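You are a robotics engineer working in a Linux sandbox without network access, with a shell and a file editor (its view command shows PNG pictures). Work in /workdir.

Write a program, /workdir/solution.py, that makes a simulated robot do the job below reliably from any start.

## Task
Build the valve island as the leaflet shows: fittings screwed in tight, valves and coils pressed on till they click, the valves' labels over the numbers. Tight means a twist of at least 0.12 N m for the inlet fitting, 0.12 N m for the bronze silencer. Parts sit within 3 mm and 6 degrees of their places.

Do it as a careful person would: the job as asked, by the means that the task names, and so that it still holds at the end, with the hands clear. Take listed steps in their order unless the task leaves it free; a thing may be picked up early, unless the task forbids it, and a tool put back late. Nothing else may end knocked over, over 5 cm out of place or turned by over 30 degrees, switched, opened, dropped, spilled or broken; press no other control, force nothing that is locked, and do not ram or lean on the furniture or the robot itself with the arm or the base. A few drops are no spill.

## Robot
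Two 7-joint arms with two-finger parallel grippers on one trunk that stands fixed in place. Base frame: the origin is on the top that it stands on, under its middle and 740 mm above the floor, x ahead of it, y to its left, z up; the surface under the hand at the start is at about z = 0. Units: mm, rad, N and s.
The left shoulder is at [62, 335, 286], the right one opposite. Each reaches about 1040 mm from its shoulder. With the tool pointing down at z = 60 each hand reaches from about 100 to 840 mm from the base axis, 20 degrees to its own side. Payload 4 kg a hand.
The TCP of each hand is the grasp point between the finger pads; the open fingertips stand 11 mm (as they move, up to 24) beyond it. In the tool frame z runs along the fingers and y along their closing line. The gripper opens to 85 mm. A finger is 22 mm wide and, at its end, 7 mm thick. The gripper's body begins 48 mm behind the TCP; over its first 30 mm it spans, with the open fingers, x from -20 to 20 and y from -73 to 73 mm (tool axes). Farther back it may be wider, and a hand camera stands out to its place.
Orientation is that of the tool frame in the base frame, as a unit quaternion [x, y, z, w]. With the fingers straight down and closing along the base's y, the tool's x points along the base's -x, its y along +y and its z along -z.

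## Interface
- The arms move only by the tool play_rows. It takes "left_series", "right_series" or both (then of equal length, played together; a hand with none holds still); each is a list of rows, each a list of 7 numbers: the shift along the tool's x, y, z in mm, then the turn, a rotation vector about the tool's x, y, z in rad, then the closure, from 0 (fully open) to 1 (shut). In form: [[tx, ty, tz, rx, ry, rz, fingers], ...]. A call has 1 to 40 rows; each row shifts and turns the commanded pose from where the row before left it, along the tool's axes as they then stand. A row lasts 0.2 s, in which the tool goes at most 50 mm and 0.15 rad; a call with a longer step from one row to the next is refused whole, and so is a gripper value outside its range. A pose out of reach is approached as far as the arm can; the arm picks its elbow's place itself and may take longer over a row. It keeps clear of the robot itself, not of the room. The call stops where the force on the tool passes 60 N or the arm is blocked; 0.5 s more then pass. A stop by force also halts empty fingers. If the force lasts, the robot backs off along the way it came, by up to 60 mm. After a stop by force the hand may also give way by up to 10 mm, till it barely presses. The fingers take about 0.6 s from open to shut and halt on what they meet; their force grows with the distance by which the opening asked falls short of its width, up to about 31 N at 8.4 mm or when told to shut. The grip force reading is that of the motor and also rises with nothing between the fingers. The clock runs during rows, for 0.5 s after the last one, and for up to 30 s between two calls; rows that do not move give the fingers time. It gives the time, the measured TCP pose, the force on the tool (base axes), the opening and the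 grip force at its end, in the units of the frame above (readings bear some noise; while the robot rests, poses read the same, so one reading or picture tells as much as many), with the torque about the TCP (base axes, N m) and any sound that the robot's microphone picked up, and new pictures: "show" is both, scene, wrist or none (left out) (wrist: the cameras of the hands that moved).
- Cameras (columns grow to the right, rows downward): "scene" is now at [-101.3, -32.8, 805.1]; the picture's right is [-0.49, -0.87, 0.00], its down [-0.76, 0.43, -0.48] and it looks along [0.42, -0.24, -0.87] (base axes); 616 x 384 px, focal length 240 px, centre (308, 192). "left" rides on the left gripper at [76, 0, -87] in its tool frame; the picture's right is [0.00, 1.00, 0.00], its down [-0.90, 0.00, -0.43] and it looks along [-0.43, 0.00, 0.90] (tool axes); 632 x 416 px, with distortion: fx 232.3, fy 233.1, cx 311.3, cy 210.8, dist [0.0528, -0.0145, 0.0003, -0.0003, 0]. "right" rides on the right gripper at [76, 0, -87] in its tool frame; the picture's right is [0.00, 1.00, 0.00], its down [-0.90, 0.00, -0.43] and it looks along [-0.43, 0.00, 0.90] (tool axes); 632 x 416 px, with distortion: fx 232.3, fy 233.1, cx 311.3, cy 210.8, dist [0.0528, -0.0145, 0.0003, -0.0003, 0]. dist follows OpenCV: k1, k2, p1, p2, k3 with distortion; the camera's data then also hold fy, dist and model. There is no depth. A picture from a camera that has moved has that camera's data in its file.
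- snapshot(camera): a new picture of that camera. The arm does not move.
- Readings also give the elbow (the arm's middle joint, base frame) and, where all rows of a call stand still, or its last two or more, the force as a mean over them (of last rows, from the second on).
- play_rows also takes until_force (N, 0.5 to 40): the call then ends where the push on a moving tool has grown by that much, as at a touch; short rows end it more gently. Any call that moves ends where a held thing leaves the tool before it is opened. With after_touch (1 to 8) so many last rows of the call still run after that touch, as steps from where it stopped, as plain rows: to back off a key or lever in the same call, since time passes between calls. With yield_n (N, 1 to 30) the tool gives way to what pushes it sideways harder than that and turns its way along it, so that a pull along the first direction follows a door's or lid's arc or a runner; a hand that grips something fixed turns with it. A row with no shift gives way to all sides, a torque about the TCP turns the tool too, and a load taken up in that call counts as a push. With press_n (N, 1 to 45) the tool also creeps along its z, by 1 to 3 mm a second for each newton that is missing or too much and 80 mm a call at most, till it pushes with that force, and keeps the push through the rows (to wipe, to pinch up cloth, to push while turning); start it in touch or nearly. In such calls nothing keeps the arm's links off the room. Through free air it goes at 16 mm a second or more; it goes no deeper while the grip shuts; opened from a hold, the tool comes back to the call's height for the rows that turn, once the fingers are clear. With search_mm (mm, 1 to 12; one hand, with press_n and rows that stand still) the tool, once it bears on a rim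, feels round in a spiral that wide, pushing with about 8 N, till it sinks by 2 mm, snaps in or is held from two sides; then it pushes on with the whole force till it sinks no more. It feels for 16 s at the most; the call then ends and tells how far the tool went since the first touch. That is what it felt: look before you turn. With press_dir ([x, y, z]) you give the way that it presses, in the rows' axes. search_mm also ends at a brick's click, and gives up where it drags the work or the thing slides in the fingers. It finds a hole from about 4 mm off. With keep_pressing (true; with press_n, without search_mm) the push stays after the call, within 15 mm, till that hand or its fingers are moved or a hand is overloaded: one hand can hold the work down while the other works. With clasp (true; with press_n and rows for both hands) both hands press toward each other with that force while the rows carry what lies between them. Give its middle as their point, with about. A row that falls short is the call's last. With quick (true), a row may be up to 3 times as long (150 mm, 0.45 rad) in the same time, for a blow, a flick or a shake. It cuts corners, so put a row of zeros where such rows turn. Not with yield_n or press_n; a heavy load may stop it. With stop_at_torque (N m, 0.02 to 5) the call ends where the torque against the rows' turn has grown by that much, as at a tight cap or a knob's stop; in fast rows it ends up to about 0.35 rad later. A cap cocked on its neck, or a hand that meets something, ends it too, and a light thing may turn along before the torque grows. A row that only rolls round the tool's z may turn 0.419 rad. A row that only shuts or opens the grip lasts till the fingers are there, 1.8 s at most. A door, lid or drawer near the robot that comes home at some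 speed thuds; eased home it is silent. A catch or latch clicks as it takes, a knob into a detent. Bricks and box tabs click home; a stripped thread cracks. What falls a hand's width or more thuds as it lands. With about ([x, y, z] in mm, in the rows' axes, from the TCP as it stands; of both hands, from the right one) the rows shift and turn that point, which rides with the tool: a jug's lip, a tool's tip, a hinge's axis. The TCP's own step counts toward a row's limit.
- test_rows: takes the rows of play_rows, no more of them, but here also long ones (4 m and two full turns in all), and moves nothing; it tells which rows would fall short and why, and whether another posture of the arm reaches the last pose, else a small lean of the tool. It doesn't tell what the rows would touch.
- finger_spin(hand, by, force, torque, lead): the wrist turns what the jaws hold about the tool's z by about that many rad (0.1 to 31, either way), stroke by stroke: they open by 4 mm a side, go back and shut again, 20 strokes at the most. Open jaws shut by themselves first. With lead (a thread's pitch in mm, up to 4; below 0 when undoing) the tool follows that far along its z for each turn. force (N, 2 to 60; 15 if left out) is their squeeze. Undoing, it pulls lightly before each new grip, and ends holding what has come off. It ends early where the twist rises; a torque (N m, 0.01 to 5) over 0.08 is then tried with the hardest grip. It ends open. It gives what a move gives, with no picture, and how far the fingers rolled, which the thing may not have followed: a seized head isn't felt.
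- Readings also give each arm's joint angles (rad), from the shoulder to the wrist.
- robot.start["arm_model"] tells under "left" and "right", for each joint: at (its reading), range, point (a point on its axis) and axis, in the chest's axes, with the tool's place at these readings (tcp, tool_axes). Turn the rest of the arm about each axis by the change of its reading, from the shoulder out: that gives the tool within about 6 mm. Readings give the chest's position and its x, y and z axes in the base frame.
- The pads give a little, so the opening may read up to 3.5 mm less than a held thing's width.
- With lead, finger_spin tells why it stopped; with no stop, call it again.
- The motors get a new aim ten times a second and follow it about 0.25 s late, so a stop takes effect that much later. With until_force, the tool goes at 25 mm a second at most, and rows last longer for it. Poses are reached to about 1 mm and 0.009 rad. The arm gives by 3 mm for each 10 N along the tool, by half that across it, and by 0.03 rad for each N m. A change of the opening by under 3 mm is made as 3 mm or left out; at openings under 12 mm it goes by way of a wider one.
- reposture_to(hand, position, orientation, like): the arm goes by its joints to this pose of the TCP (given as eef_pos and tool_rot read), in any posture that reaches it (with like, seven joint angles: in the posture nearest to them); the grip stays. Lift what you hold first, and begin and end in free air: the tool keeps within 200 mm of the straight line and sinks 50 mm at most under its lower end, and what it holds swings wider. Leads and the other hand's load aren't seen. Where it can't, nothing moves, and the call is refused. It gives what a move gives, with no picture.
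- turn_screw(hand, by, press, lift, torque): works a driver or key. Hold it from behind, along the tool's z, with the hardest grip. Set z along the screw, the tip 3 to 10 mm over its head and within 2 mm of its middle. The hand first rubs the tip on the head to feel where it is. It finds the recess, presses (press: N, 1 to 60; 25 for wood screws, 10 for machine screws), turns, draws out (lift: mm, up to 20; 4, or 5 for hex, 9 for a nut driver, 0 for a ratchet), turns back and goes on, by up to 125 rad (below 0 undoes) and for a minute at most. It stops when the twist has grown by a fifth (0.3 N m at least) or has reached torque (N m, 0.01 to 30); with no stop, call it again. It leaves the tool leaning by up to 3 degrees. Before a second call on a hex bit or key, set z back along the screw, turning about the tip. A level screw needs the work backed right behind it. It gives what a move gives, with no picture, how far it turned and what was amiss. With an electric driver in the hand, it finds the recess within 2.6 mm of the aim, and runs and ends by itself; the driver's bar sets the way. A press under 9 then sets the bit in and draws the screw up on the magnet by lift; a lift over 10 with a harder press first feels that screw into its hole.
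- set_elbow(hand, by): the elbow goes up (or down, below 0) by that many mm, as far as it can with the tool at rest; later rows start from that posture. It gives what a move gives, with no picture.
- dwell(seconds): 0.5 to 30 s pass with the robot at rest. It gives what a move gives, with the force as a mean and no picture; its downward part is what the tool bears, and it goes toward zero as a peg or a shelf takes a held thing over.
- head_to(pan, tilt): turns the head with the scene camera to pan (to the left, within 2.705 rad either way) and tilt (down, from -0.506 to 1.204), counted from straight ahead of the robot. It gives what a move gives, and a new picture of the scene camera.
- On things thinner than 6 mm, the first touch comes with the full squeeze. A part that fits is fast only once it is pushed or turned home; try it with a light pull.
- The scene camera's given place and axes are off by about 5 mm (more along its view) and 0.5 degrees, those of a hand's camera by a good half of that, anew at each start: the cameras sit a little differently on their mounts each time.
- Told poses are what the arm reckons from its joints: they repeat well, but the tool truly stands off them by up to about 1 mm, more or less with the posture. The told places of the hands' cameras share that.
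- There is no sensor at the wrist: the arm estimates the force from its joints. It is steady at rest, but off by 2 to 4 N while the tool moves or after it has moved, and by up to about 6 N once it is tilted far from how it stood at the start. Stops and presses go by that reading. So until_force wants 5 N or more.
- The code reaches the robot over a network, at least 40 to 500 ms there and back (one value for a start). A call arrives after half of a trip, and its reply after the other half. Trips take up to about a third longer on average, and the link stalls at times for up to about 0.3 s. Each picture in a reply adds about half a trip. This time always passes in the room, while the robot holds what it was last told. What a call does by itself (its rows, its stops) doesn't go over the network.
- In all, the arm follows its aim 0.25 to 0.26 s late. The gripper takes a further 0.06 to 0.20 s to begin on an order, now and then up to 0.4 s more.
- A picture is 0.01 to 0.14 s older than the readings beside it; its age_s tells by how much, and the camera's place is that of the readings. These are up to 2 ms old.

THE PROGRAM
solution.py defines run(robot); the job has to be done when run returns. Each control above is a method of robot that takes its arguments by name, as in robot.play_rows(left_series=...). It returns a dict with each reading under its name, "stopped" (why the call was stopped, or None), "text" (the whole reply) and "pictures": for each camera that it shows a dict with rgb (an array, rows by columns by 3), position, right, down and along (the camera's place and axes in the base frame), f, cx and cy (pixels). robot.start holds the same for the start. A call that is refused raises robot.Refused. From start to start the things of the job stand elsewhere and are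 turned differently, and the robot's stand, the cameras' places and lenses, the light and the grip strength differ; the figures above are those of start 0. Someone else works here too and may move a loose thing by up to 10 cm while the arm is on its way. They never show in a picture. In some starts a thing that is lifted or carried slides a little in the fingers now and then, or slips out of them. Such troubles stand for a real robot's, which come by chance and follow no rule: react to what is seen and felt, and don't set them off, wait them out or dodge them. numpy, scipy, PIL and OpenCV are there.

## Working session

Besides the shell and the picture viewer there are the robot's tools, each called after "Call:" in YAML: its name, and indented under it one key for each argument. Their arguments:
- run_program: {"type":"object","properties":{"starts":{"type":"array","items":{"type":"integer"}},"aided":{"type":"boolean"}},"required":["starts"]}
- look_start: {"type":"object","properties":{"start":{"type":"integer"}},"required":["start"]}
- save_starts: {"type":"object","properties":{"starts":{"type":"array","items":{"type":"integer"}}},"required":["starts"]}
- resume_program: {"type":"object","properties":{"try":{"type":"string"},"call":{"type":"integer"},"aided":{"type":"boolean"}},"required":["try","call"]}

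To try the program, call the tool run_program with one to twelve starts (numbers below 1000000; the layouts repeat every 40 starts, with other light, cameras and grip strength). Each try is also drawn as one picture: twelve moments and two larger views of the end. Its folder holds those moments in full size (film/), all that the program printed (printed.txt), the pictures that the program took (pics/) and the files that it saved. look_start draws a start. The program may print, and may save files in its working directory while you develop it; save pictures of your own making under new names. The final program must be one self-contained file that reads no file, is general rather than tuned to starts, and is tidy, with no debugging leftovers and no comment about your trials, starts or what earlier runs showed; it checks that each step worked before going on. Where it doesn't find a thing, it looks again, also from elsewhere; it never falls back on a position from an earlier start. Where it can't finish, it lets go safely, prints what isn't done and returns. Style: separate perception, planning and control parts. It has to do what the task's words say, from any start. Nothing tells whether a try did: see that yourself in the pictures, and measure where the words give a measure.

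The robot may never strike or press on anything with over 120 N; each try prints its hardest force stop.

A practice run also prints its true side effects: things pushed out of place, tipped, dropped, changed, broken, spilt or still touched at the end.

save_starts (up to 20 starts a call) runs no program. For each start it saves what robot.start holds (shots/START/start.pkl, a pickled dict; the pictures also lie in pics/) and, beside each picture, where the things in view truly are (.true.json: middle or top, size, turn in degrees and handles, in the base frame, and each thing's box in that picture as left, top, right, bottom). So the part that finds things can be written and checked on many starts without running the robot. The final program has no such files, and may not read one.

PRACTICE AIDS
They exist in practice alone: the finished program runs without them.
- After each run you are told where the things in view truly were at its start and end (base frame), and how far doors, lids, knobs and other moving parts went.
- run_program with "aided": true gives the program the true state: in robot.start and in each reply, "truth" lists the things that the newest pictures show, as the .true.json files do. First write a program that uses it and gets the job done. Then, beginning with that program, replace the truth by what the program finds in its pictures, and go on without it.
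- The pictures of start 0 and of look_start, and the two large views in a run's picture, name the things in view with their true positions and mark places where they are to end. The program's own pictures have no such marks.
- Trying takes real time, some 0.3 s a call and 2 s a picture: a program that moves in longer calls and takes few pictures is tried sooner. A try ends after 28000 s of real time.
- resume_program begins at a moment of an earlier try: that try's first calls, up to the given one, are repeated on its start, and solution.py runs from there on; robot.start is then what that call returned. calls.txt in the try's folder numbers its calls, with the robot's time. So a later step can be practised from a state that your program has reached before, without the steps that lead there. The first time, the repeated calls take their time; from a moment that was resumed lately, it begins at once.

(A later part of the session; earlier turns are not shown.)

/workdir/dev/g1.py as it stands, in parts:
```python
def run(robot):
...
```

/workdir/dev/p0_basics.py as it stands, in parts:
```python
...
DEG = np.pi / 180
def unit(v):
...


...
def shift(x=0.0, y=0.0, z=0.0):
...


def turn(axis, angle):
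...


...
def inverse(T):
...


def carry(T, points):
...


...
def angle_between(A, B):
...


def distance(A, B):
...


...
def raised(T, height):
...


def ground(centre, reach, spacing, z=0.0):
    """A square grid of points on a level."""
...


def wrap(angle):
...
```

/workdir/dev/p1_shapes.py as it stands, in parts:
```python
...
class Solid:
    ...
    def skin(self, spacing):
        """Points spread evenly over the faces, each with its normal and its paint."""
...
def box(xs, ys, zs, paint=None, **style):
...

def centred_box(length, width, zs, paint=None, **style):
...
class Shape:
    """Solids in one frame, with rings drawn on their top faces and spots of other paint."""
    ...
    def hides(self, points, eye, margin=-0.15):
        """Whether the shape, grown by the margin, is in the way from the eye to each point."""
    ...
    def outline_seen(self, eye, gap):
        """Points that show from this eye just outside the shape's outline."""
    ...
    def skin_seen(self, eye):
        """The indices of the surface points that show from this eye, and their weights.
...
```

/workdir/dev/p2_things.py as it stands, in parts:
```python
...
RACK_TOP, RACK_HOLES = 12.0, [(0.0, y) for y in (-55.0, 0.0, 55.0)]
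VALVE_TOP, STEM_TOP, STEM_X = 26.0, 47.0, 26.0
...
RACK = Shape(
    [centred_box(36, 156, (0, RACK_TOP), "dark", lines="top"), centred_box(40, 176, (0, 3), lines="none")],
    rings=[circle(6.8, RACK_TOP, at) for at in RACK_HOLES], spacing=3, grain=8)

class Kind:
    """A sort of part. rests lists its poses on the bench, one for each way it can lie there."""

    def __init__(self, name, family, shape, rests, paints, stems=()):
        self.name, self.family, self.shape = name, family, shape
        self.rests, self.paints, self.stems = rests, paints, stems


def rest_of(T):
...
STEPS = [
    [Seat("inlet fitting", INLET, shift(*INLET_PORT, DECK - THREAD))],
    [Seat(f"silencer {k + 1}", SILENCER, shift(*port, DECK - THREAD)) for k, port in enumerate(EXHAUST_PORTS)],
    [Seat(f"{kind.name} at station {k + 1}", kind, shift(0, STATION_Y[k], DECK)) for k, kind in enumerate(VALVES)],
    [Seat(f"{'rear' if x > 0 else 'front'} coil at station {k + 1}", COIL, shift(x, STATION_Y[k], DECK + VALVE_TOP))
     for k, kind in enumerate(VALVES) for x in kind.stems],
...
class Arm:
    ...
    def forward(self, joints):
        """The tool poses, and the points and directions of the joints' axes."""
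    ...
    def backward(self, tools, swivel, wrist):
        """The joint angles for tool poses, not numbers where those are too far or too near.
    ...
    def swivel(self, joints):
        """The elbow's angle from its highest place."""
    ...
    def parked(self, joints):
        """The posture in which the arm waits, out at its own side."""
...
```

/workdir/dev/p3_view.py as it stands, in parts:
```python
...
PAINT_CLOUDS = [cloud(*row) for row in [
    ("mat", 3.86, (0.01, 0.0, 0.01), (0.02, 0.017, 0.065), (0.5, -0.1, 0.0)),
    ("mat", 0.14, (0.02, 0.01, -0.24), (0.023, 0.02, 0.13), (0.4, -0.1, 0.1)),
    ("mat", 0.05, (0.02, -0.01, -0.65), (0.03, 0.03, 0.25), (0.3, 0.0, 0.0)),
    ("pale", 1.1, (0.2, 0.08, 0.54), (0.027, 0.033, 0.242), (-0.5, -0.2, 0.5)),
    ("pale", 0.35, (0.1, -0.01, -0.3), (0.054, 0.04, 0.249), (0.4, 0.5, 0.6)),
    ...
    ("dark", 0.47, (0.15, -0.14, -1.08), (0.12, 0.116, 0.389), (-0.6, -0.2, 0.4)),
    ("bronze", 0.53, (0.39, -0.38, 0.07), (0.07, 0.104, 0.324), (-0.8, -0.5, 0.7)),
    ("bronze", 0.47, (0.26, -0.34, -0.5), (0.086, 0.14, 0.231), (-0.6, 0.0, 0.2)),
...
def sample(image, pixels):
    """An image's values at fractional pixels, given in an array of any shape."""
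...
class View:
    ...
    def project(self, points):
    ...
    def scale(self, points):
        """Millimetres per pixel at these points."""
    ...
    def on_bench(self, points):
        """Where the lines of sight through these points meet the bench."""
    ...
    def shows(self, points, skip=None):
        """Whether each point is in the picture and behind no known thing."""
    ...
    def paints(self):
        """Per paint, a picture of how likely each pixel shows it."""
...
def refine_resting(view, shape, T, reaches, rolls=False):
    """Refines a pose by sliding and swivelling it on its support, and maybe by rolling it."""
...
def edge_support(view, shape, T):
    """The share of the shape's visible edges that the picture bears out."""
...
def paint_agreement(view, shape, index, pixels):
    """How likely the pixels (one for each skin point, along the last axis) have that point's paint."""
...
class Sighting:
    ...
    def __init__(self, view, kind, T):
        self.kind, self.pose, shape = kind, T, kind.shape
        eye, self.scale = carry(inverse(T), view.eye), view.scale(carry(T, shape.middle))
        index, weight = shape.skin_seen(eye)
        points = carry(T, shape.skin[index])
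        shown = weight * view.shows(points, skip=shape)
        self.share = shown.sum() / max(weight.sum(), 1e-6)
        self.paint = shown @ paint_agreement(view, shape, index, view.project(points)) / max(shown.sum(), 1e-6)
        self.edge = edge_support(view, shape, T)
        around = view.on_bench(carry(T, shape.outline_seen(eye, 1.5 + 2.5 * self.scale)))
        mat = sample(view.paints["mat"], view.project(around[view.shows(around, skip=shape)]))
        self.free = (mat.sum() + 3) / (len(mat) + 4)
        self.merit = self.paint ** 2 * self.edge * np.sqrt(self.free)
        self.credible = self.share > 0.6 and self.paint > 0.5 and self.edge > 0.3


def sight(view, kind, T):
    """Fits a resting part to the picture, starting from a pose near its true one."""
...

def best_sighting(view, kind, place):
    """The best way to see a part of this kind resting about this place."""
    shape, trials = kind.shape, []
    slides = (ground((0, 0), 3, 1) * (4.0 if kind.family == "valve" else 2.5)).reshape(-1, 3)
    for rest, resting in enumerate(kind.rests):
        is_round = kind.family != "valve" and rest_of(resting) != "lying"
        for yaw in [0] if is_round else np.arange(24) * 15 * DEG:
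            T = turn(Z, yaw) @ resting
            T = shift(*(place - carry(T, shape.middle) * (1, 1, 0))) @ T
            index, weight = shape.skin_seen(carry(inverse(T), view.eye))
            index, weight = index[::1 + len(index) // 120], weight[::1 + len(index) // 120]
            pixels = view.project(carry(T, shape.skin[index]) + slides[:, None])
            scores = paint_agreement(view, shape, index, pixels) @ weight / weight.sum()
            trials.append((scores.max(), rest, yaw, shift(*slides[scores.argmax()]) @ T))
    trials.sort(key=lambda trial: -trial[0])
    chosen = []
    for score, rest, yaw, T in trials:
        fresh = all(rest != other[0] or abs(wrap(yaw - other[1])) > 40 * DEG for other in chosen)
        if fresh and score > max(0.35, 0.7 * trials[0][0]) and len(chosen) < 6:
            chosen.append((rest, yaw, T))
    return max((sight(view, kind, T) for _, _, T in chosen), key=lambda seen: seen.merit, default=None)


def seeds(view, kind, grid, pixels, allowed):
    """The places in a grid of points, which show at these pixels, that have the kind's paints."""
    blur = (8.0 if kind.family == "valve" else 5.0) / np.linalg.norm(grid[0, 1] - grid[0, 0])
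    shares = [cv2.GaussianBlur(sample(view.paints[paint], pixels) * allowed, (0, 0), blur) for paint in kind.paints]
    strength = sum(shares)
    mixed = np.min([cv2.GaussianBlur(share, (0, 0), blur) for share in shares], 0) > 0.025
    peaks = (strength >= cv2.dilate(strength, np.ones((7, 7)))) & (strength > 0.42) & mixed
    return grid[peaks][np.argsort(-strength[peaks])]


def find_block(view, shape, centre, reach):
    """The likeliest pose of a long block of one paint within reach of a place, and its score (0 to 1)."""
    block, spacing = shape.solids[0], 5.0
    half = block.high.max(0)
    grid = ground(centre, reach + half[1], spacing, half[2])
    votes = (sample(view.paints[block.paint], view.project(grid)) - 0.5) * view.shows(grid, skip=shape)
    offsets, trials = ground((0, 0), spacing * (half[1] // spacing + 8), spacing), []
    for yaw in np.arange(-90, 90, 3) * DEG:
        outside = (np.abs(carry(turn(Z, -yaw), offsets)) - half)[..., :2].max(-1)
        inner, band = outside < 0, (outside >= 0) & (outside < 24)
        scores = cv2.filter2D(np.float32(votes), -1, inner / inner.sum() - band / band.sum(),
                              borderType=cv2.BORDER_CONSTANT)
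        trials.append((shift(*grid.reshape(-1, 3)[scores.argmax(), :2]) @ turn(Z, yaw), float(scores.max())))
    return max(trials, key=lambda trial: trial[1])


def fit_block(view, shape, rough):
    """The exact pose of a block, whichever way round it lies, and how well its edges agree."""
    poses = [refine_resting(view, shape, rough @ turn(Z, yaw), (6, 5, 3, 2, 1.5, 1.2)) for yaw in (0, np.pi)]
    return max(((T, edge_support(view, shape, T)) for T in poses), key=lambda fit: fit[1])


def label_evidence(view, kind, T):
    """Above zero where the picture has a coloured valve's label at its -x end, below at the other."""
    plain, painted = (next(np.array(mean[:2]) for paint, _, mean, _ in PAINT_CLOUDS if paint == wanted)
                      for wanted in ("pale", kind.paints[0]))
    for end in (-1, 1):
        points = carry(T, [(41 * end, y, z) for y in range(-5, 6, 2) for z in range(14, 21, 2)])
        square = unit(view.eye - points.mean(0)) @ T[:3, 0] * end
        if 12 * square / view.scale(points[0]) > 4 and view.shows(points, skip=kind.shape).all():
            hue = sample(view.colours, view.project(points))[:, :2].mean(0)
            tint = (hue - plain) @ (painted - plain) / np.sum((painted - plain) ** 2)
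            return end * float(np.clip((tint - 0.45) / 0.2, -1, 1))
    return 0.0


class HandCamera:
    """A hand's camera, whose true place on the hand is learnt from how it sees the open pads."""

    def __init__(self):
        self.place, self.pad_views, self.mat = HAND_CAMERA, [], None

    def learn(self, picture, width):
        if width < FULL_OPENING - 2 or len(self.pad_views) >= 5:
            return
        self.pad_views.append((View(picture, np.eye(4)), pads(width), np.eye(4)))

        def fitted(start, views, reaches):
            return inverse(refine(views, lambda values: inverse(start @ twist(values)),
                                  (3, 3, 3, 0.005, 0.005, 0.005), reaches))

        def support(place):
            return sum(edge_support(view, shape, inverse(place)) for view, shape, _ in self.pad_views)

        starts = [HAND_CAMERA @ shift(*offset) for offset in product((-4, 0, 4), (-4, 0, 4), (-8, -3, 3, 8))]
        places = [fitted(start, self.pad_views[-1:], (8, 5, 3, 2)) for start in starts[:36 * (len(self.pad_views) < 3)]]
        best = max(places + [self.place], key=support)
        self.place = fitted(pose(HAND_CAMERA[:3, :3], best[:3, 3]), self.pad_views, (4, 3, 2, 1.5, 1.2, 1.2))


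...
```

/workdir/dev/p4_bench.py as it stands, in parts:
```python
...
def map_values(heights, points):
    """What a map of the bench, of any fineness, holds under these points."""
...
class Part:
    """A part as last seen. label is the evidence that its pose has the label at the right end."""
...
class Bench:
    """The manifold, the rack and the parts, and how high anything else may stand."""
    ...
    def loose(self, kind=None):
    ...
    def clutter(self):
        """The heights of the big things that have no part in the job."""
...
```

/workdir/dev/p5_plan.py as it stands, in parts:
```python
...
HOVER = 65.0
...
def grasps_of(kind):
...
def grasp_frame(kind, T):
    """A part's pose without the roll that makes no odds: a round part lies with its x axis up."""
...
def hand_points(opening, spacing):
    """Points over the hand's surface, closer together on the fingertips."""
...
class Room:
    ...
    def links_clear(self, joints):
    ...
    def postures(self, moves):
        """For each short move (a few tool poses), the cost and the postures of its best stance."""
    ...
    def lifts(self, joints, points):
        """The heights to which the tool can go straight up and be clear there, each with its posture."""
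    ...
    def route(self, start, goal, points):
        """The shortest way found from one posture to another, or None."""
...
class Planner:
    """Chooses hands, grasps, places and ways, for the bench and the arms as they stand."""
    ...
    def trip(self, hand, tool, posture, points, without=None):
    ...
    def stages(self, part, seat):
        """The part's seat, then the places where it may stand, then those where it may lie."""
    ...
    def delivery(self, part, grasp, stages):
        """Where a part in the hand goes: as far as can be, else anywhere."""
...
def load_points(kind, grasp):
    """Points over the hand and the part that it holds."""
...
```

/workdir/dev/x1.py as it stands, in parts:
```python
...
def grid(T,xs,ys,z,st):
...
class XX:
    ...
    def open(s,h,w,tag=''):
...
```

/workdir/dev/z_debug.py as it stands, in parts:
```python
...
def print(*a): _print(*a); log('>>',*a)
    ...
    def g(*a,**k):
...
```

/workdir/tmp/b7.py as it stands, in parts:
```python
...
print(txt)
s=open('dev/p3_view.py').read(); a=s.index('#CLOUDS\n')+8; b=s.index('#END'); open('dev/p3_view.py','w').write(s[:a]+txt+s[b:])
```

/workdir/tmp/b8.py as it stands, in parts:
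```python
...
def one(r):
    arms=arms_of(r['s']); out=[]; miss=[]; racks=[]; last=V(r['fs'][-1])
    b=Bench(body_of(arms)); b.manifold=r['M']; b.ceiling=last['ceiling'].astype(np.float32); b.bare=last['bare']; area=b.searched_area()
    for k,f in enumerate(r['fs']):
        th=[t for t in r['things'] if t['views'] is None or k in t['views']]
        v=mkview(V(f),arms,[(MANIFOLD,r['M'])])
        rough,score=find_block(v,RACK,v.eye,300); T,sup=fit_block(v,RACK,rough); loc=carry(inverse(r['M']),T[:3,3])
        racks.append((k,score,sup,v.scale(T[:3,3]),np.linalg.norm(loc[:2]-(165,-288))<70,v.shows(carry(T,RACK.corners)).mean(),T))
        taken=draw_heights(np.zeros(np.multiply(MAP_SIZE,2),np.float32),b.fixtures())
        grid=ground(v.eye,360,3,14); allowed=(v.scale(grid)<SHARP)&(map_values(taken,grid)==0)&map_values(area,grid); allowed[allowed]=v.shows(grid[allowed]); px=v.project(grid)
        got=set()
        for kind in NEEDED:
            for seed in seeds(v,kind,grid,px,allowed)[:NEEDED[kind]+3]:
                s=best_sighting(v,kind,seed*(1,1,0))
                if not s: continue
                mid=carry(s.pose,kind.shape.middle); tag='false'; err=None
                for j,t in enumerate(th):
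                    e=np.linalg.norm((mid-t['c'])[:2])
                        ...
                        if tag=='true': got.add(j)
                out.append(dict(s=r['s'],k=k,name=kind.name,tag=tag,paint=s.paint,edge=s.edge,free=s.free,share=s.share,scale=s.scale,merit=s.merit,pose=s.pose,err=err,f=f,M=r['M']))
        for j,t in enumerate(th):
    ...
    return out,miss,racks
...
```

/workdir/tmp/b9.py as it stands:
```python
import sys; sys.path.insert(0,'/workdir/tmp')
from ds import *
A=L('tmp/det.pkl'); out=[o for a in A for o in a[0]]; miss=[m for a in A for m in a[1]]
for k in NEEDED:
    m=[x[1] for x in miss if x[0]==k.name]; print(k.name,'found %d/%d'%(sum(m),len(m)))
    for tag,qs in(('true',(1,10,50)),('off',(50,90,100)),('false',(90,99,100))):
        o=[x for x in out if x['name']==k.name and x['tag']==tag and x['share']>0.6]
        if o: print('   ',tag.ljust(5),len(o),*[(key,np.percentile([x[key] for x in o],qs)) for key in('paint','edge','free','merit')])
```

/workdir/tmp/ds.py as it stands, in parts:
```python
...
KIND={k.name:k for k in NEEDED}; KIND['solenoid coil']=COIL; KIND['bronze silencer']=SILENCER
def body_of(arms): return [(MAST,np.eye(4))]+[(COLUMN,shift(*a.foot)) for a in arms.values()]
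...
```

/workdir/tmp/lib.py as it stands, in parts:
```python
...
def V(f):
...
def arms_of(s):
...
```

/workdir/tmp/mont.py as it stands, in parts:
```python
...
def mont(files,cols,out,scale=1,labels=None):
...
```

View /workdir/tmp/o.png

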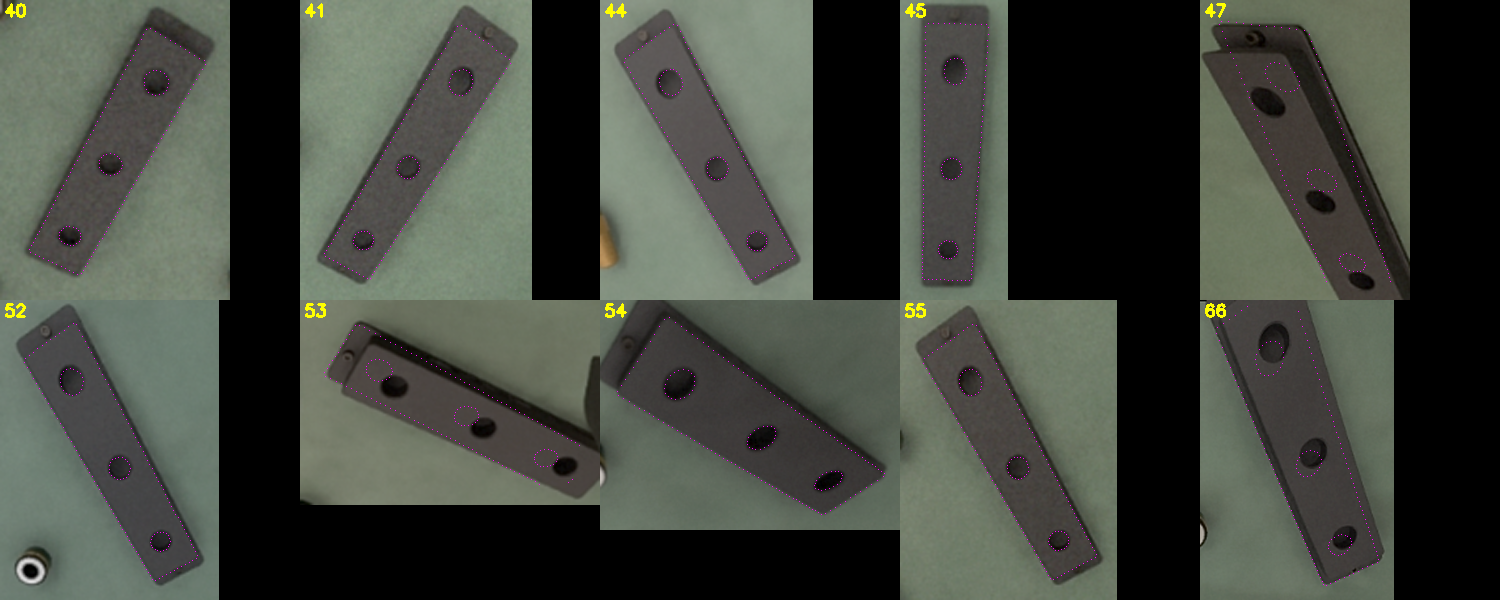

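```bash
cd /workdir; python3 - <<'E'
p='dev/p2_things.py'; s=open(p).read()
s=s.replace('centred_box(36, 156, (0, RACK_TOP), "dark", lines="top")','centred_box(36, 156, (0, RACK_TOP), "slate", lines="top")'); open(p,'w').write(s)

p='dev/p3_view.py'; s=open(p).read()
s=s.replace('''    ("bronze", 0.53,''','''    ("slate", 0.25, (0.19, 0.15, -0.6), (0.025, 0.025, 0.17), (0.2, 0.0, 0.0)),
    ("bronze", 0.53,''')
a=s.index('def best_sighting'); b=s.index('def find_block')
s=s[:a]+'''def best_sighting(view, kind, place):
    """The best way to see a part of this kind resting about this place, or None."""
    shape, trials = kind.shape, []
    slides = (ground((0, 0), 4, 1) * (4.0 if kind.family == "valve" else 2.5)).reshape(-1, 1, 3)
    for rest, resting in enumerate(kind.rests):
        is_round = kind.family != "valve" and rest_of(resting) != "lying"
        for yaw in [0] if is_round else np.arange(24) * 15 * DEG:
            T = turn(Z, yaw) @ resting
            T = shift(*((place - carry(T, shape.middle)) * (1, 1, 0))) @ T
            eye = carry(inverse(T), view.eye)
            index, weight = (values[::1 + len(values) // 100] for values in shape.skin_seen(eye))
            inside = paint_agreement(view, shape, index, view.project(carry(T, shape.skin[index]) + slides))
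            around = view.on_bench(carry(T, shape.outline_seen(eye, 5)[::4]))
            free = sample(view.paints["mat"], view.project(around + slides)).mean(1)
            scores = inside @ weight / weight.sum() * (0.6 + 0.4 * free)
            trials.append((scores.max(), rest, yaw, shift(*slides[scores.argmax(), 0]) @ T))
    trials.sort(key=lambda trial: -trial[0])
    chosen = []
    for score, rest, yaw, T in trials:
        fresh = all(rest != other[0] or abs(wrap(yaw - other[1])) > 20 * DEG for other in chosen)
        if fresh and score > max(0.35, 0.75 * trials[0][0]) and len(chosen) < 6:
            chosen.append((rest, yaw, T))
    return max((sight(view, kind, T) for _, _, T in chosen), key=lambda seen: seen.merit, default=None)


def seeds(view, kind, grid, pixels, allowed):
    """The middles of the patches with the kind's paints, in a grid of points that show at these pixels."""
    blur = (8.0 if kind.family == "valve" else 5.0) / np.linalg.norm(grid[0, 1] - grid[0, 0])
    shares = [cv2.GaussianBlur(sample(view.paints[paint], pixels) * allowed, (0, 0), blur) for paint in kind.paints]
    strength = sum(shares)
    mixed = np.min([cv2.GaussianBlur(share, (0, 0), blur) for share in shares], 0) > 0.025
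    peaks = (strength >= cv2.dilate(strength, np.ones((7, 7)))) & (strength > 0.4) & mixed
    points, weights, middles = grid[strength > 0.25], strength[strength > 0.25], []
    for middle in grid[peaks][np.argsort(-strength[peaks])]:
        for _ in range(3):
            near = np.linalg.norm(points - middle, axis=1) < kind.shape.radius
            middle = np.average(points[near], 0, weights[near])
        if all(np.linalg.norm(middle - other) > 8 for other in middles):
            middles.append(middle)
    return middles


'''+s[b:]
a=s.index('def fit_block'); b=s.index('class HandCamera')
s=s[:a]+'''def fit_block(view, shape, rough):
    """The exact pose of a block, whichever way round it lies, and how well its edges agree."""
    starts = [rough @ shift(x, y) for x, y in product((-7, 0, 7), (-9, 0, 9))]
    near = max((refine_resting(view, shape, T, (5, 4, 3, 2)) for T in starts),
               key=lambda T: edge_support(view, shape, T))
    poses = [refine_resting(view, shape, near @ turn(Z, yaw), (4, 3, 2, 1.5, 1.2)) for yaw in (0, np.pi)]
    return max(((T, edge_support(view, shape, T)) for T in poses), key=lambda fit: fit[1])


def label_evidence(view, kind, T):
    """Above zero where the picture has a coloured valve's label at its -x end, below at the other."""
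    plain, painted = (next(np.array(mean[:2]) for paint, _, mean, _ in PAINT_CLOUDS if paint == wanted)
                      for wanted in ("pale", kind.paints[0]))
    for end in (-1, 1):
        points = carry(T, [(41 * end, y, z) for y in range(-5, 6, 2) for z in range(14, 21, 2)])
        square = unit(view.eye - points.mean(0)) @ T[:3, 0] * end
        if 12 * square / view.scale(points[0]) > 4 and view.shows(points, skip=kind.shape).all():
            hue = sample(view.colours, view.project(points))[:, :2].mean(0)
            tint = (hue - plain) @ (painted - plain) / np.sum((painted - plain) ** 2)
            return end * float(np.clip((tint - 0.45) / 0.2, -1, 1))
    return 0.0


def stem_evidence(view, kind, T):
    """Above zero where the picture has a valve's only stem at its +x end, below at the other."""
    eye, evidence = carry(inverse(T), view.eye), 0.0
    for end in (-1, 1):
        points = carry(T, [(STEM_X * end, 0, z) for z in range(30, 45, 2)])
        behind = view.on_bench(points)
        body = np.vstack([kind.shape.solids[1].high, kind.shape.solids[0].low])
        free = view.shows(behind, skip=kind.shape) & ~Shape([box(*zip(body.min(0), body.max(0)))], spacing=1000).hides(
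            carry(inverse(T), behind), eye, 2)
        pixels = view.project(points[free])
        evidence += end * (sample(view.paints["pale"], pixels) - sample(view.paints["mat"], pixels)).sum() / 6
    return float(evidence)


'''+s[b:]
s=s.replace('''        body = np.vstack([kind.shape.solids[1].high, kind.shape.solids[0].low])
        free = view.shows(behind, skip=kind.shape) & ~Shape([box(*zip(body.min(0), body.max(0)))], spacing=1000).hides(
            carry(inverse(T), behind), eye, 2)
''','''        free = view.shows(behind, skip=kind.shape) & ~VALVE_BODY.hides(carry(inverse(T), behind), eye, 2)
''')
s=s.replace('''        self.credible = self.share > 0.6 and self.paint > 0.5 and self.edge > 0.3
''','''        self.credible = self.share > 0.6 and self.paint > 0.6 and self.edge > 0.3 and self.free > 0.4
''')
open(p,'w').write(s)
p='dev/p2_things.py'; s=open(p).read()
s=s.replace('''

class Kind:''','''VALVE_BODY = Shape([centred_box(82, 20, (0, VALVE_TOP))], spacing=1000)


class Kind:''',1); open(p,'w').write(s)
E
sed -i 's/\[:NEEDED\[kind\]+3\]:/[:NEEDED[kind]+2]:/; s/                mid=carry(s.pose,kind.shape.middle)/                ev=stem_evidence(v,kind,s.pose) if len(kind.stems)==1 else 0\n                if ev<0: s=sight(v,kind,s.pose@turn(Z,np.pi))\n                mid=carry(s.pose,kind.shape.middle)/; s/out.append(dict(s=r/out.append(dict(ev=ev,s=r/' tmp/b8.py
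sed -i "s/v=mkview(V(f),arms,\[(MANIFOLD,r\['M'\])\])/v=mkview(V(f),arms,[(MANIFOLD,r['M']),(RACK,r['M']@shift(165.5,-288))])/; s/^        rough,score=find_block(v,RACK/        if k==0: b.rack=r['M']@shift(165.5,-288)\n        rough,score=find_block(v,RACK/; s/v.shows(carry(T,RACK.corners))/v.shows(carry(T,RACK.corners),skip=RACK)/; s/racks.append((k,score,sup/racks.append((k,score,sup/" tmp/b8.py; time python3 tmp/b8.py; python3 tmp/b9.py | sed 's/array(//g; s/[()]//g; s/, / /g'; python3 tmp/b10.py
```

```text
inlet fitting found 42/48
    true  48 'paint' [0.71 0.79 0.89] 'edge' [0.43 0.53 0.65] 'free' [0.82 0.88 0.94] 'merit' [0.22 0.36 0.51]
    off   1 'paint' [0.87 0.87 0.87] 'edge' [0.5 0.5 0.5] 'free' [0.83 0.83 0.83] 'merit' [0.35 0.35 0.35]
    false 89 'paint' [0.79 0.88 0.89] 'edge' [0.33 0.47 0.5 ] 'free' [0.59 0.74 0.79] 'merit' [0.1  0.2  0.23]
silencer found 20/23
    true  26 'paint' [0.78 0.88 0.93] 'edge' [0.37 0.38 0.54] 'free' [0.46 0.55 0.69] 'merit' [0.23 0.24 0.37]
    off   3 'paint' [0.91 0.93 0.93] 'edge' [0.36 0.45 0.47] 'free' [0.66 0.81 0.85] 'merit' [0.26 0.32 0.33]
    false 52 'paint' [0.96 0.97 0.97] 'edge' [0.68 0.72 0.72] 'free' [0.95 0.97 0.97] 'merit' [0.57 0.6  0.6 ]
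red valve found 33/33
    true  45 'paint' [0.72 0.78 0.87] 'edge' [0.29 0.34 0.54] 'free' [0.62 0.72 0.84] 'merit' [0.17 0.21 0.35]
    off   2 'paint' [0.6  0.73 0.76] 'edge' [0.38 0.44 0.45] 'free' [0.76 0.84 0.86] 'merit' [0.15 0.22 0.24]
white valve found 35/37
    true  40 'paint' [0.81 0.88 0.94] 'edge' [0.35 0.46 0.67] 'free' [0.71 0.8  0.94] 'merit' [0.27 0.37 0.56]
    off   10 'paint' [0.87 0.91 0.98] 'edge' [0.46 0.57 0.61] 'free' [0.83 0.91 0.91] 'merit' [0.28 0.34 0.34]
    false 263 'paint' [1. 1. 1.] 'edge' [0.66 0.8  0.83] 'free' [0.94 0.99 0.99] 'merit' [0.17 0.27 0.44]
blue valve found 30/31
    true  39 'paint' [0.73 0.77 0.88] 'edge' [0.28 0.37 0.66] 'free' [0.76 0.84 0.95] 'merit' [0.15 0.24 0.5 ]
    off   5 'paint' [0.6  0.67 0.68] 'edge' [0.4  0.51 0.57] 'free' [0.84 0.85 0.86] 'merit' [0.14 0.19 0.23]
    false 12 'paint' [0.5  0.53 0.54] 'edge' [0.28 0.43 0.45] 'free' [0.83 0.9  0.9 ] 'merit' [0.05 0.1  0.11]
yellow valve found 31/41
    true  39 'paint' [0.67 0.74 0.86] 'edge' [0.24 0.32 0.64] 'free' [0.68 0.77 0.93] 'merit' [0.13 0.17 0.45]
    off   14 'paint' [0.88 0.92 0.93] 'edge' [0.61 0.73 0.78] 'free' [0.96 0.99 0.99] 'merit' [0.41 0.57 0.6 ]
    false 19 'paint' [0.63 0.75 0.78] 'edge' [0.4  0.47 0.48] 'free' [0.65 0.71 0.71] 'merit' [0.1  0.12 0.12]
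green valve found 30/33
    true  38 'paint' [0.71 0.8  0.91] 'edge' [0.25 0.33 0.65] 'free' [0.79 0.83 0.92] 'merit' [0.13 0.22 0.5 ]
    off   8 'paint' [0.85 0.95 0.96] 'edge' [0.59 0.73 0.82] 'free' [0.93 0.97 0.98] 'merit' [0.41 0.57 0.59]
orange valve found 24/24
    true  28 'paint' [0.78 0.81 0.89] 'edge' [0.24 0.28 0.57] 'free' [0.66 0.72 0.91] 'merit' [0.15 0.18 0.46]
    off   1 'paint' [0.53 0.53 0.53] 'edge' [0.48 0.48 0.48] 'free' [0.57 0.57 0.57] 'merit' [0.1 0.1 0.1]
coil found 318/321
    true  447 'paint' [0.56 0.8  0.89] 'edge' [0.43 0.67 0.81] 'free' [0.65 0.89 0.97] 'merit' [0.15 0.41 0.61]
    off   22 'paint' [0.42 0.52 0.95] 'edge' [0.51 0.62 0.81] 'free' [0.82 0.95 0.97] 'merit' [0.08 0.12 0.65]
    false 33 'paint' [0.59 0.8  0.81] 'edge' [0.37 0.71 0.81] 'free' [0.8  0.96 0.97] 'merit' [0.06 0.38 0.52]
40 +0.52/0.61/1.6/0.5 +0.91/0.74/1.4/1.0 +0.77/0.82/1.6/0.8 +0.47/0.32/0.8/0.5 +0.44/0.25/1.2/0.5 +0.66/0.56/1.9/0.6
41 +0.88/0.89/1.7/1.0 +0.94/0.74/1.3/1.0 -0.51/0.40/1.5/1.0 +0.36/0.80/1.5/0.5 +0.67/0.54/1.9/0.8
44 +0.73/0.52/1.9/1.0 +0.93/0.75/1.3/1.0 +0.41/0.37/1.4/0.5 +0.40/0.53/1.8/0.6
45 +0.44/0.78/1.8/0.7 +0.89/0.57/1.3/1.0 +0.43/0.33/1.4/0.5 +0.32/0.57/2.1/0.5
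47 +0.54/0.63/1.6/0.5 +0.94/0.67/1.3/1.0 +0.87/0.88/1.8/1.0 +0.59/0.82/1.3/0.4 +0.31/0.84/1.4/0.5 +0.35/0.48/1.1/0.5 +0.57/0.61/2.0/0.5
52 +0.45/0.57/1.9/0.5 +0.54/0.92/2.0/0.2 +0.74/0.89/1.9/0.6 +0.93/0.74/1.3/1.0 +0.81/0.88/1.5/1.0 -0.48/0.66/2.0/0.6
53 +0.46/0.57/2.0/0.5 +0.71/0.53/2.1/1.0 +0.93/0.79/1.3/1.0 +0.73/0.89/1.1/0.6 +0.36/0.55/1.3/0.5 +0.37/0.44/1.8/1.0
54 +0.29/0.47/1.7/0.5 +0.94/0.72/1.3/1.0 +0.90/0.73/0.9/1.0 -0.44/0.42/1.5/1.0 +0.46/0.56/2.2/0.5
55 +0.67/0.45/1.9/0.5 +0.93/0.77/1.3/1.0 +0.34/0.45/0.8/0.5 -0.42/0.44/1.4/0.8
66 +0.67/0.55/1.9/0.8 +0.93/0.78/1.3/1.0 +0.45/0.56/1.4/0.5 +0.80/0.67/0.9/0.6 +0.34/0.56/2.1/0.5
real	3m54.718s
user	6m41.538s
sys	0m3.253s
```

View /workdir/tmp/o.png

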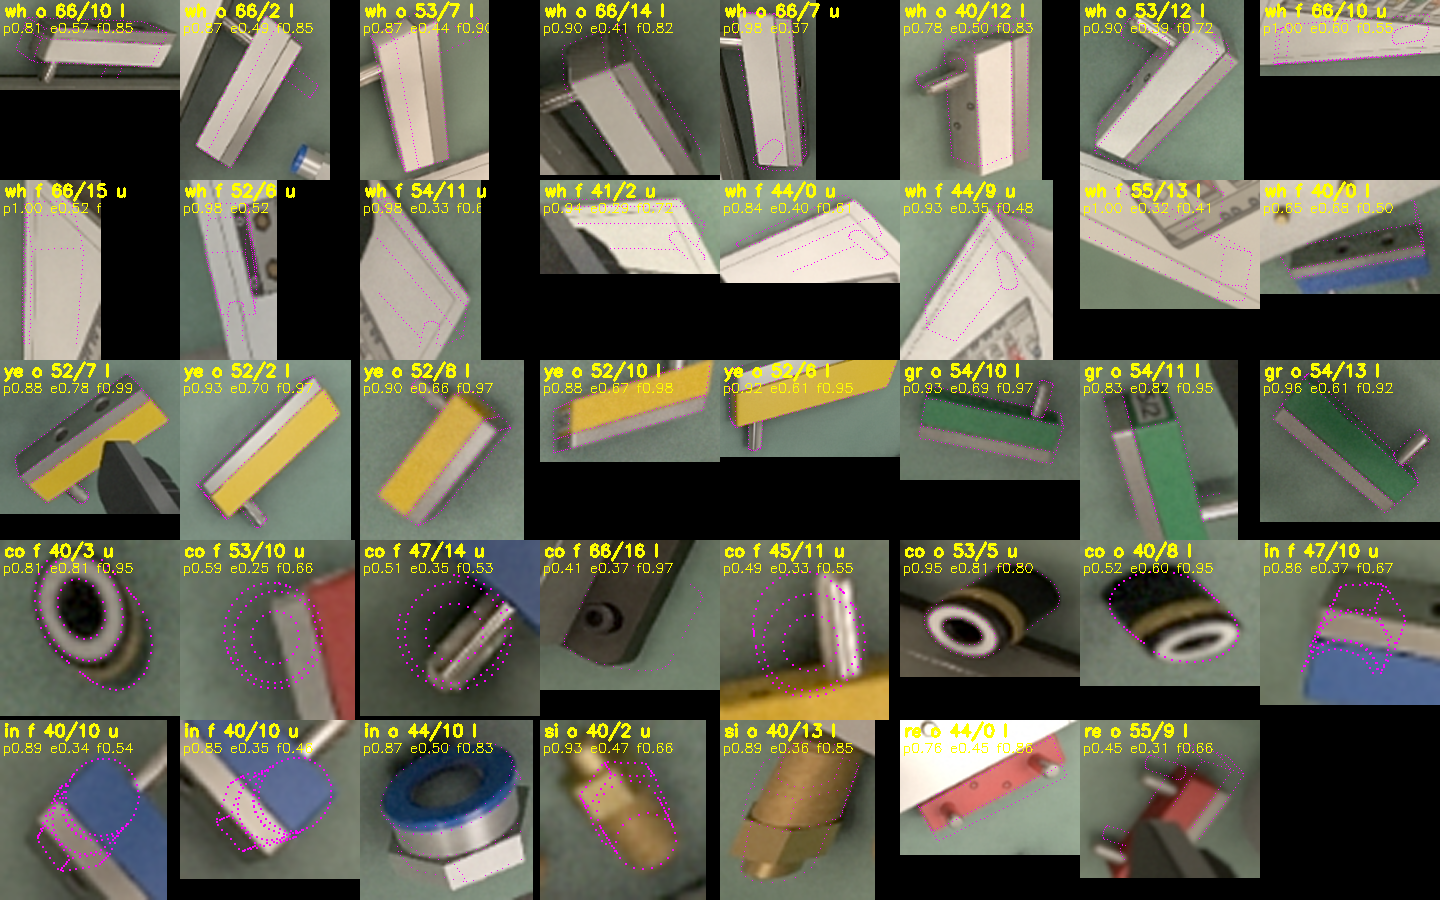

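```bash
cd /workdir; cat >> tmp/ds.py <<'E'
def bench_of(d,arms):
    b=Bench(body_of(arms)); b.manifold=d['manifold']; b.rack=d['rack']; b.ceiling=d['ceiling'].astype(np.float32); b.bare=d['bare'].copy(); b.sharpness=d['sharp'].astype(float)
    if 'seen' in d: b.seen=d['seen'].copy()
    SE={s.name:s for st in STEPS for s in st}
    for name,T,seat,hand,label,scale in d['parts']:
        p=Part(type('S',(),dict(kind=KIND[name],pose=T,scale=scale,merit=1))); p.seat=SE.get(seat); p.hand=hand; p.label=label; b.parts.append(p)
    return b
def mapimg(H,z=3,top=300):
    im=cv2.applyColorMap(np.uint8(255*np.sqrt(np.clip(H/top,0,1)))[::-1,::-1],cv2.COLORMAP_TURBO); return cv2.resize(im,(220*z,140*z),interpolation=cv2.INTER_NEAREST)
E
grep -n -B3 -m1 'no way to park' runs/016_start2/log.txt | cut -c1-150; grep -n -B3 -m1 'no way to park' runs/016_start3/log.txt | cut -c1-150;  grep -n -B6 -m1 'refused' runs/016_start3/log.txt | cut -c1-150
```

```text
464-    forget coil [121.7 -89.4  11. ]
465-    forget coil [ 99.3 -67.4  10.7]
466-    found [('coil', 'u', [130.0, -86.0]), ('green valve', 'l', [117.0, 25.0])] doubted [('green valve', [106.0, 23.0])]
467:>> Could not look: no way to park the left arm
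332-  261 566 play l [  3.9 259.1 108.6] w 85.1 F [1.9, 2.6, -1.4]
333-  262 view l [-51.1 161.8 136.6] cpu 96
334-    found [] doubted [('red valve', [189.0, 274.0]), ('coil', [-55.0, 534.0])]
335:>> Could not look: no way to park the left arm
163-  137 view r [138.7  68.  135.7] cpu 61
164-    found [] doubted [('coil', [426.0, -141.0])]
165-  138 337 play r [138.6 -52.2  58.2] w 39.2 F [0.9, -0.8, -1.1]
166-  139 339 play r [137.5 -66.5  28.5] w 39.2 F [-0.2, -0.7, -0.1] {'until_force': 9}
167-  140 341 play r [137.4 -66.3  29.7] w 22.9 F [0.2, -0.3, 0.0]
168-  141 342 play r [138.6 -66.   94.6] w 22.9 F [-0.4, 0.6, -2.5]
169:>> Setback: reposture_to was refused: it found no way there; nothing moved
```

```bash
cd /workdir; cat > tmp/b12.py <<'E'
import sys; sys.path.insert(0,'/workdir/tmp')
from ds import *
d=V('runs/016_start3/v0262.pkl'); arms=arms_of(3); b=bench_of(d,arms); pl=Planner(arms,b,d['joints'],'left')
room=pl.room('left'); q=d['joints']['left']; print(q); pts=hand_points(85.0,25); arm=arms['left']
print('lifts',[h for h,_ in room.lifts(q,pts)],'goal',[h for h,_ in room.lifts(arm.parked(q),pts)])
T,P,_=arm.forward(q); print(T[0][:3,3],P[0])
P=carry(T[0],pts); bad=P[P[:,2]<=map_values(room.wide,P)]; print(len(bad),bad[:5],room.links_clear(q[None]))
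mont([mapimg(b.ceiling),mapimg(b.clutter())],2,'tmp/o.png')
print(arm.limits.T)
d=V('runs/016_start3/v0137.pkl'); b=bench_of(d,arms); print(d['joints']['right'])
E
python3 tmp/b12.py; grep -n 'TAKE\|PUT' runs/016_start3/log.txt | sed -n 4,6p | cut -c1-220;  sed -n 194,201p runs/016_start3/log.txt | cut -c1-120
```

```text
[ 2.19  0.45  0.07  2.42 -0.06  0.89  0.02]
lifts [np.int64(0), np.int64(40), np.int64(90), np.int64(160), np.int64(240)] goal [np.int64(0), np.int64(40), np.int64(90), np.int64(160)]
[  3.64 258.7  108.83] [[ 60.   329.9  157.6 ]
 [ 64.37 326.76 285.9 ]
 [ 16.87 248.35 475.37]
 [-41.3  176.91 664.64]
 [-71.59 129.45 463.83]
 [-84.34 103.81 361.93]
 [-36.84 187.61 225.02]]
0 [] True
[[-3.05 -2.2  -3.05  0.03 -3.05 -2.04 -3.05]
 [ 3.05  2.2   3.05  2.53  3.05  2.04  3.05]]
[ 1.37  0.63 -0.02  1.9   0.1   1.04  0.1 ]
157:TAKE inlet fitting [137.1 -95.   11.5] z[0.0, 1.0, 0.0] x180 right tool [137.2 -65.3  29.1] z[-0.0, -0.42, -0.91] x90 -> upright [ 430.  -218.8    4. ] label inf cpu 61
188:TAKE inlet fitting [113.5   2.1  11.5] z[0.87, -0.49, 0.0] x61 right tool [139.4 -12.4  29.1] z[-0.37, 0.21, -0.91] x-29 -> upright [ 430.  -218.8    4. ] label inf cpu 65
202:PUT inlet fitting [ 430.2 -218.6    4. ] z[0.0, 0.0, 1.0] x90 tool [ 429.8 -199.8   37.7] z[-0.01, -0.9, -0.43] x-91 None
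  157 365 play r [140.1 -12.4  28.7] w 39.6 F [-0.4, -1.1, 0.7] {'until_force': 9}
  158 366 play r [140.1 -12.4  28.9] w 23.3 F [-0.9, -0.8, 1.3]
  159 368 play r [139.6 -12.7  94. ] w 23.3 F [-2.1, -1.4, -1.5]
  160 369 play r [139.7 -12.4 184. ] w 23.3 F [-0.6, -1.8, -1.6]
  161 376 repo r [ 430.2 -201.3   98.4] w 23.3 F [-1.1, -1.4, -4.3]
  162 view r [ 429.5 -154.4  204.9] cpu 67
    in hand [-3.  -0.5  2.8] [ 0.1  0.5 -0.5] paint 0.54 edge 0.65 share 0.88
    place off [0.2 0.3 0. ]
```

View /workdir/tmp/o.png

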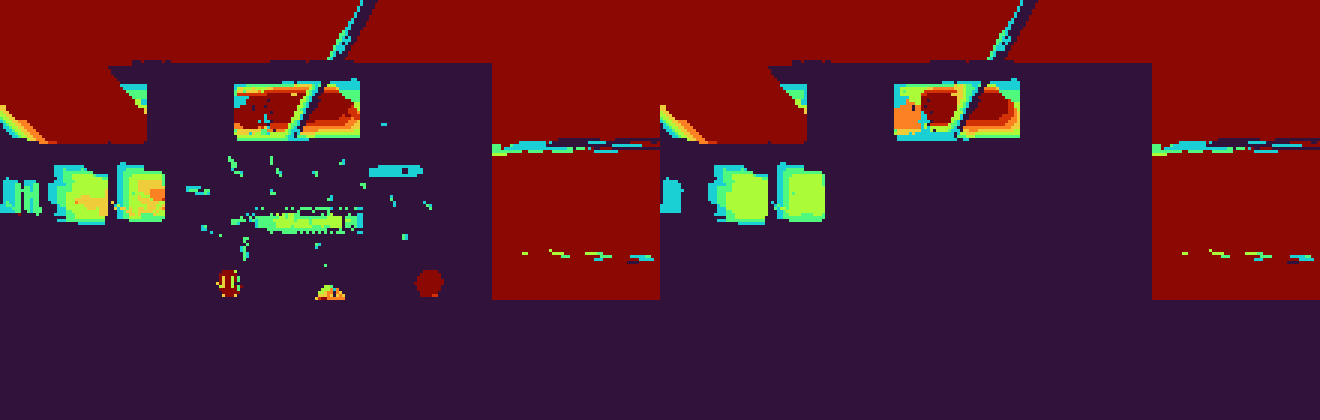

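```bash
cd /workdir; cat > tmp/b13.py <<'E'
import sys; sys.path.insert(0,'/workdir/tmp')
from ds import *
for run,f,h,name in(('runs/016_start3',137,'right','inlet fitting'),('runs/016_start2',405,'left','silencer')):
    s=int(run[-1]); d=V(run+'/v%04d.pkl'%f); arms=arms_of(s); b=bench_of(d,arms); arm=arms[h]
    q=d['joints'][h]; T=arm.forward(q)[0][0]; T=raised(T@shift(z=HOVER),HOVER)
    q=arm.backward(T[None],arm.swivel(q),np.sign(q[5]))[0]; J=dict(d['joints']); J[h]=q
    part=min(b.loose(KIND[name]),key=lambda p:distance(p.pose,T))
    G=inverse(grasp_frame(part.kind,part.pose))@raised(T,-HOVER); g=min(grasps_of(part.kind),key=lambda g:angle_between(g.tool,G))
    part.hand=h; pl=Planner(arms,b,J,h); seat=[x for st in STEPS for x in st if x.kind is part.kind][0]
    t=pl.delivery(part,g,pl.stages(part,seat)); trip=pl.trip(h,raised(t.place@g.tool,HOVER),t.put_postures[2],load_points(part.kind,g),part)
    print(t.place[:3,3],trip.route.rise,trip.route.drop,np.array(trip.route.postures))
    a,c=trip.route.postures[:2]; TT,P,_=arm.forward(np.linspace(a,c,9))
    for t,p in zip(TT,P): print(t[:3,3].round(),t[:3,2],'wrist',p[5].round(),'elbow',p[3].round())
E
python3 tmp/b13.py
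```

```text
[ 429.99 -218.83    4.  ] 0 0 [[ 1.34  0.58 -0.05  1.98  0.12  1.01  0.09]
 [ 1.05  1.11  0.39  1.45  0.41  1.48 -2.52]]
[136. -67.  94.] [-0.   -0.42 -0.91] wrist [137.  64. 375.] elbow [ 118. -107.  638.]
[176. -70.  88.] [ 0.01 -0.48 -0.87] wrist [173.  80. 358.] elbow [132. -87. 622.]
[216. -78.  82.] [ 0.02 -0.55 -0.84] wrist [210.  92. 341.] elbow [147. -69. 604.]
[257. -91.  78.] [ 0.03 -0.61 -0.79] wrist [248.  99. 322.] elbow [164. -52. 584.]
[ 296. -108.   76.] [ 0.03 -0.68 -0.73] wrist [286. 103. 303.] elbow [181. -38. 564.]
[ 333. -128.   77.] [ 0.03 -0.74 -0.67] wrist [324. 102. 284.] elbow [199. -26. 542.]
[ 368. -150.   80.] [ 0.02 -0.8  -0.59] wrist [362.  98. 264.] elbow [217. -17. 519.]
[ 401. -174.   86.] [ 0.01 -0.86 -0.51] wrist [398.  91. 245.] elbow [235.  -9. 494.]
[ 431. -199.   94.] [-0.   -0.91 -0.42] wrist [432.  81. 225.] elbow [254.  -4. 469.]
[265. 315.   0.] 240 0 [[ 1.61  0.34  0.95  1.67 -0.61  0.81 -2.53]
 [ 0.93  1.02  0.41  1.85  0.15  1.36 -2.71]]
[ 383. -132.  324.] [ 0.25 -0.45 -0.86] wrist [306.   8. 589.] elbow [ 62. 184. 680.]
[381. -91. 257.] [ 0.2  -0.27 -0.94] wrist [320.  -7. 548.] elbow [ 76. 152. 667.]
[375. -40. 199.] [ 0.13 -0.08 -0.99] wrist [336. -15. 505.] elbow [ 94. 123. 651.]
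[366.  18. 152.] [ 0.04  0.12 -0.99] wrist [354. -18. 459.] elbow [118.  97. 632.]
[352.  79. 117.] [-0.06  0.3  -0.95] wrist [371. -14. 411.] elbow [146.  76. 610.]
[335. 140.  94.] [-0.17  0.47 -0.87] wrist [388.  -4. 363.] elbow [176.  60. 587.]
[315. 198.  83.] [-0.28  0.6  -0.75] wrist [401.  11. 315.] elbow [210.  49. 561.]
[294. 251.  83.] [-0.38  0.71 -0.59] wrist [411.  31. 267.] elbow [244.  44. 534.]
[275. 298.  90.] [-0.45  0.78 -0.42] wrist [416.  55. 221.] elbow [280.  45. 504.]
```

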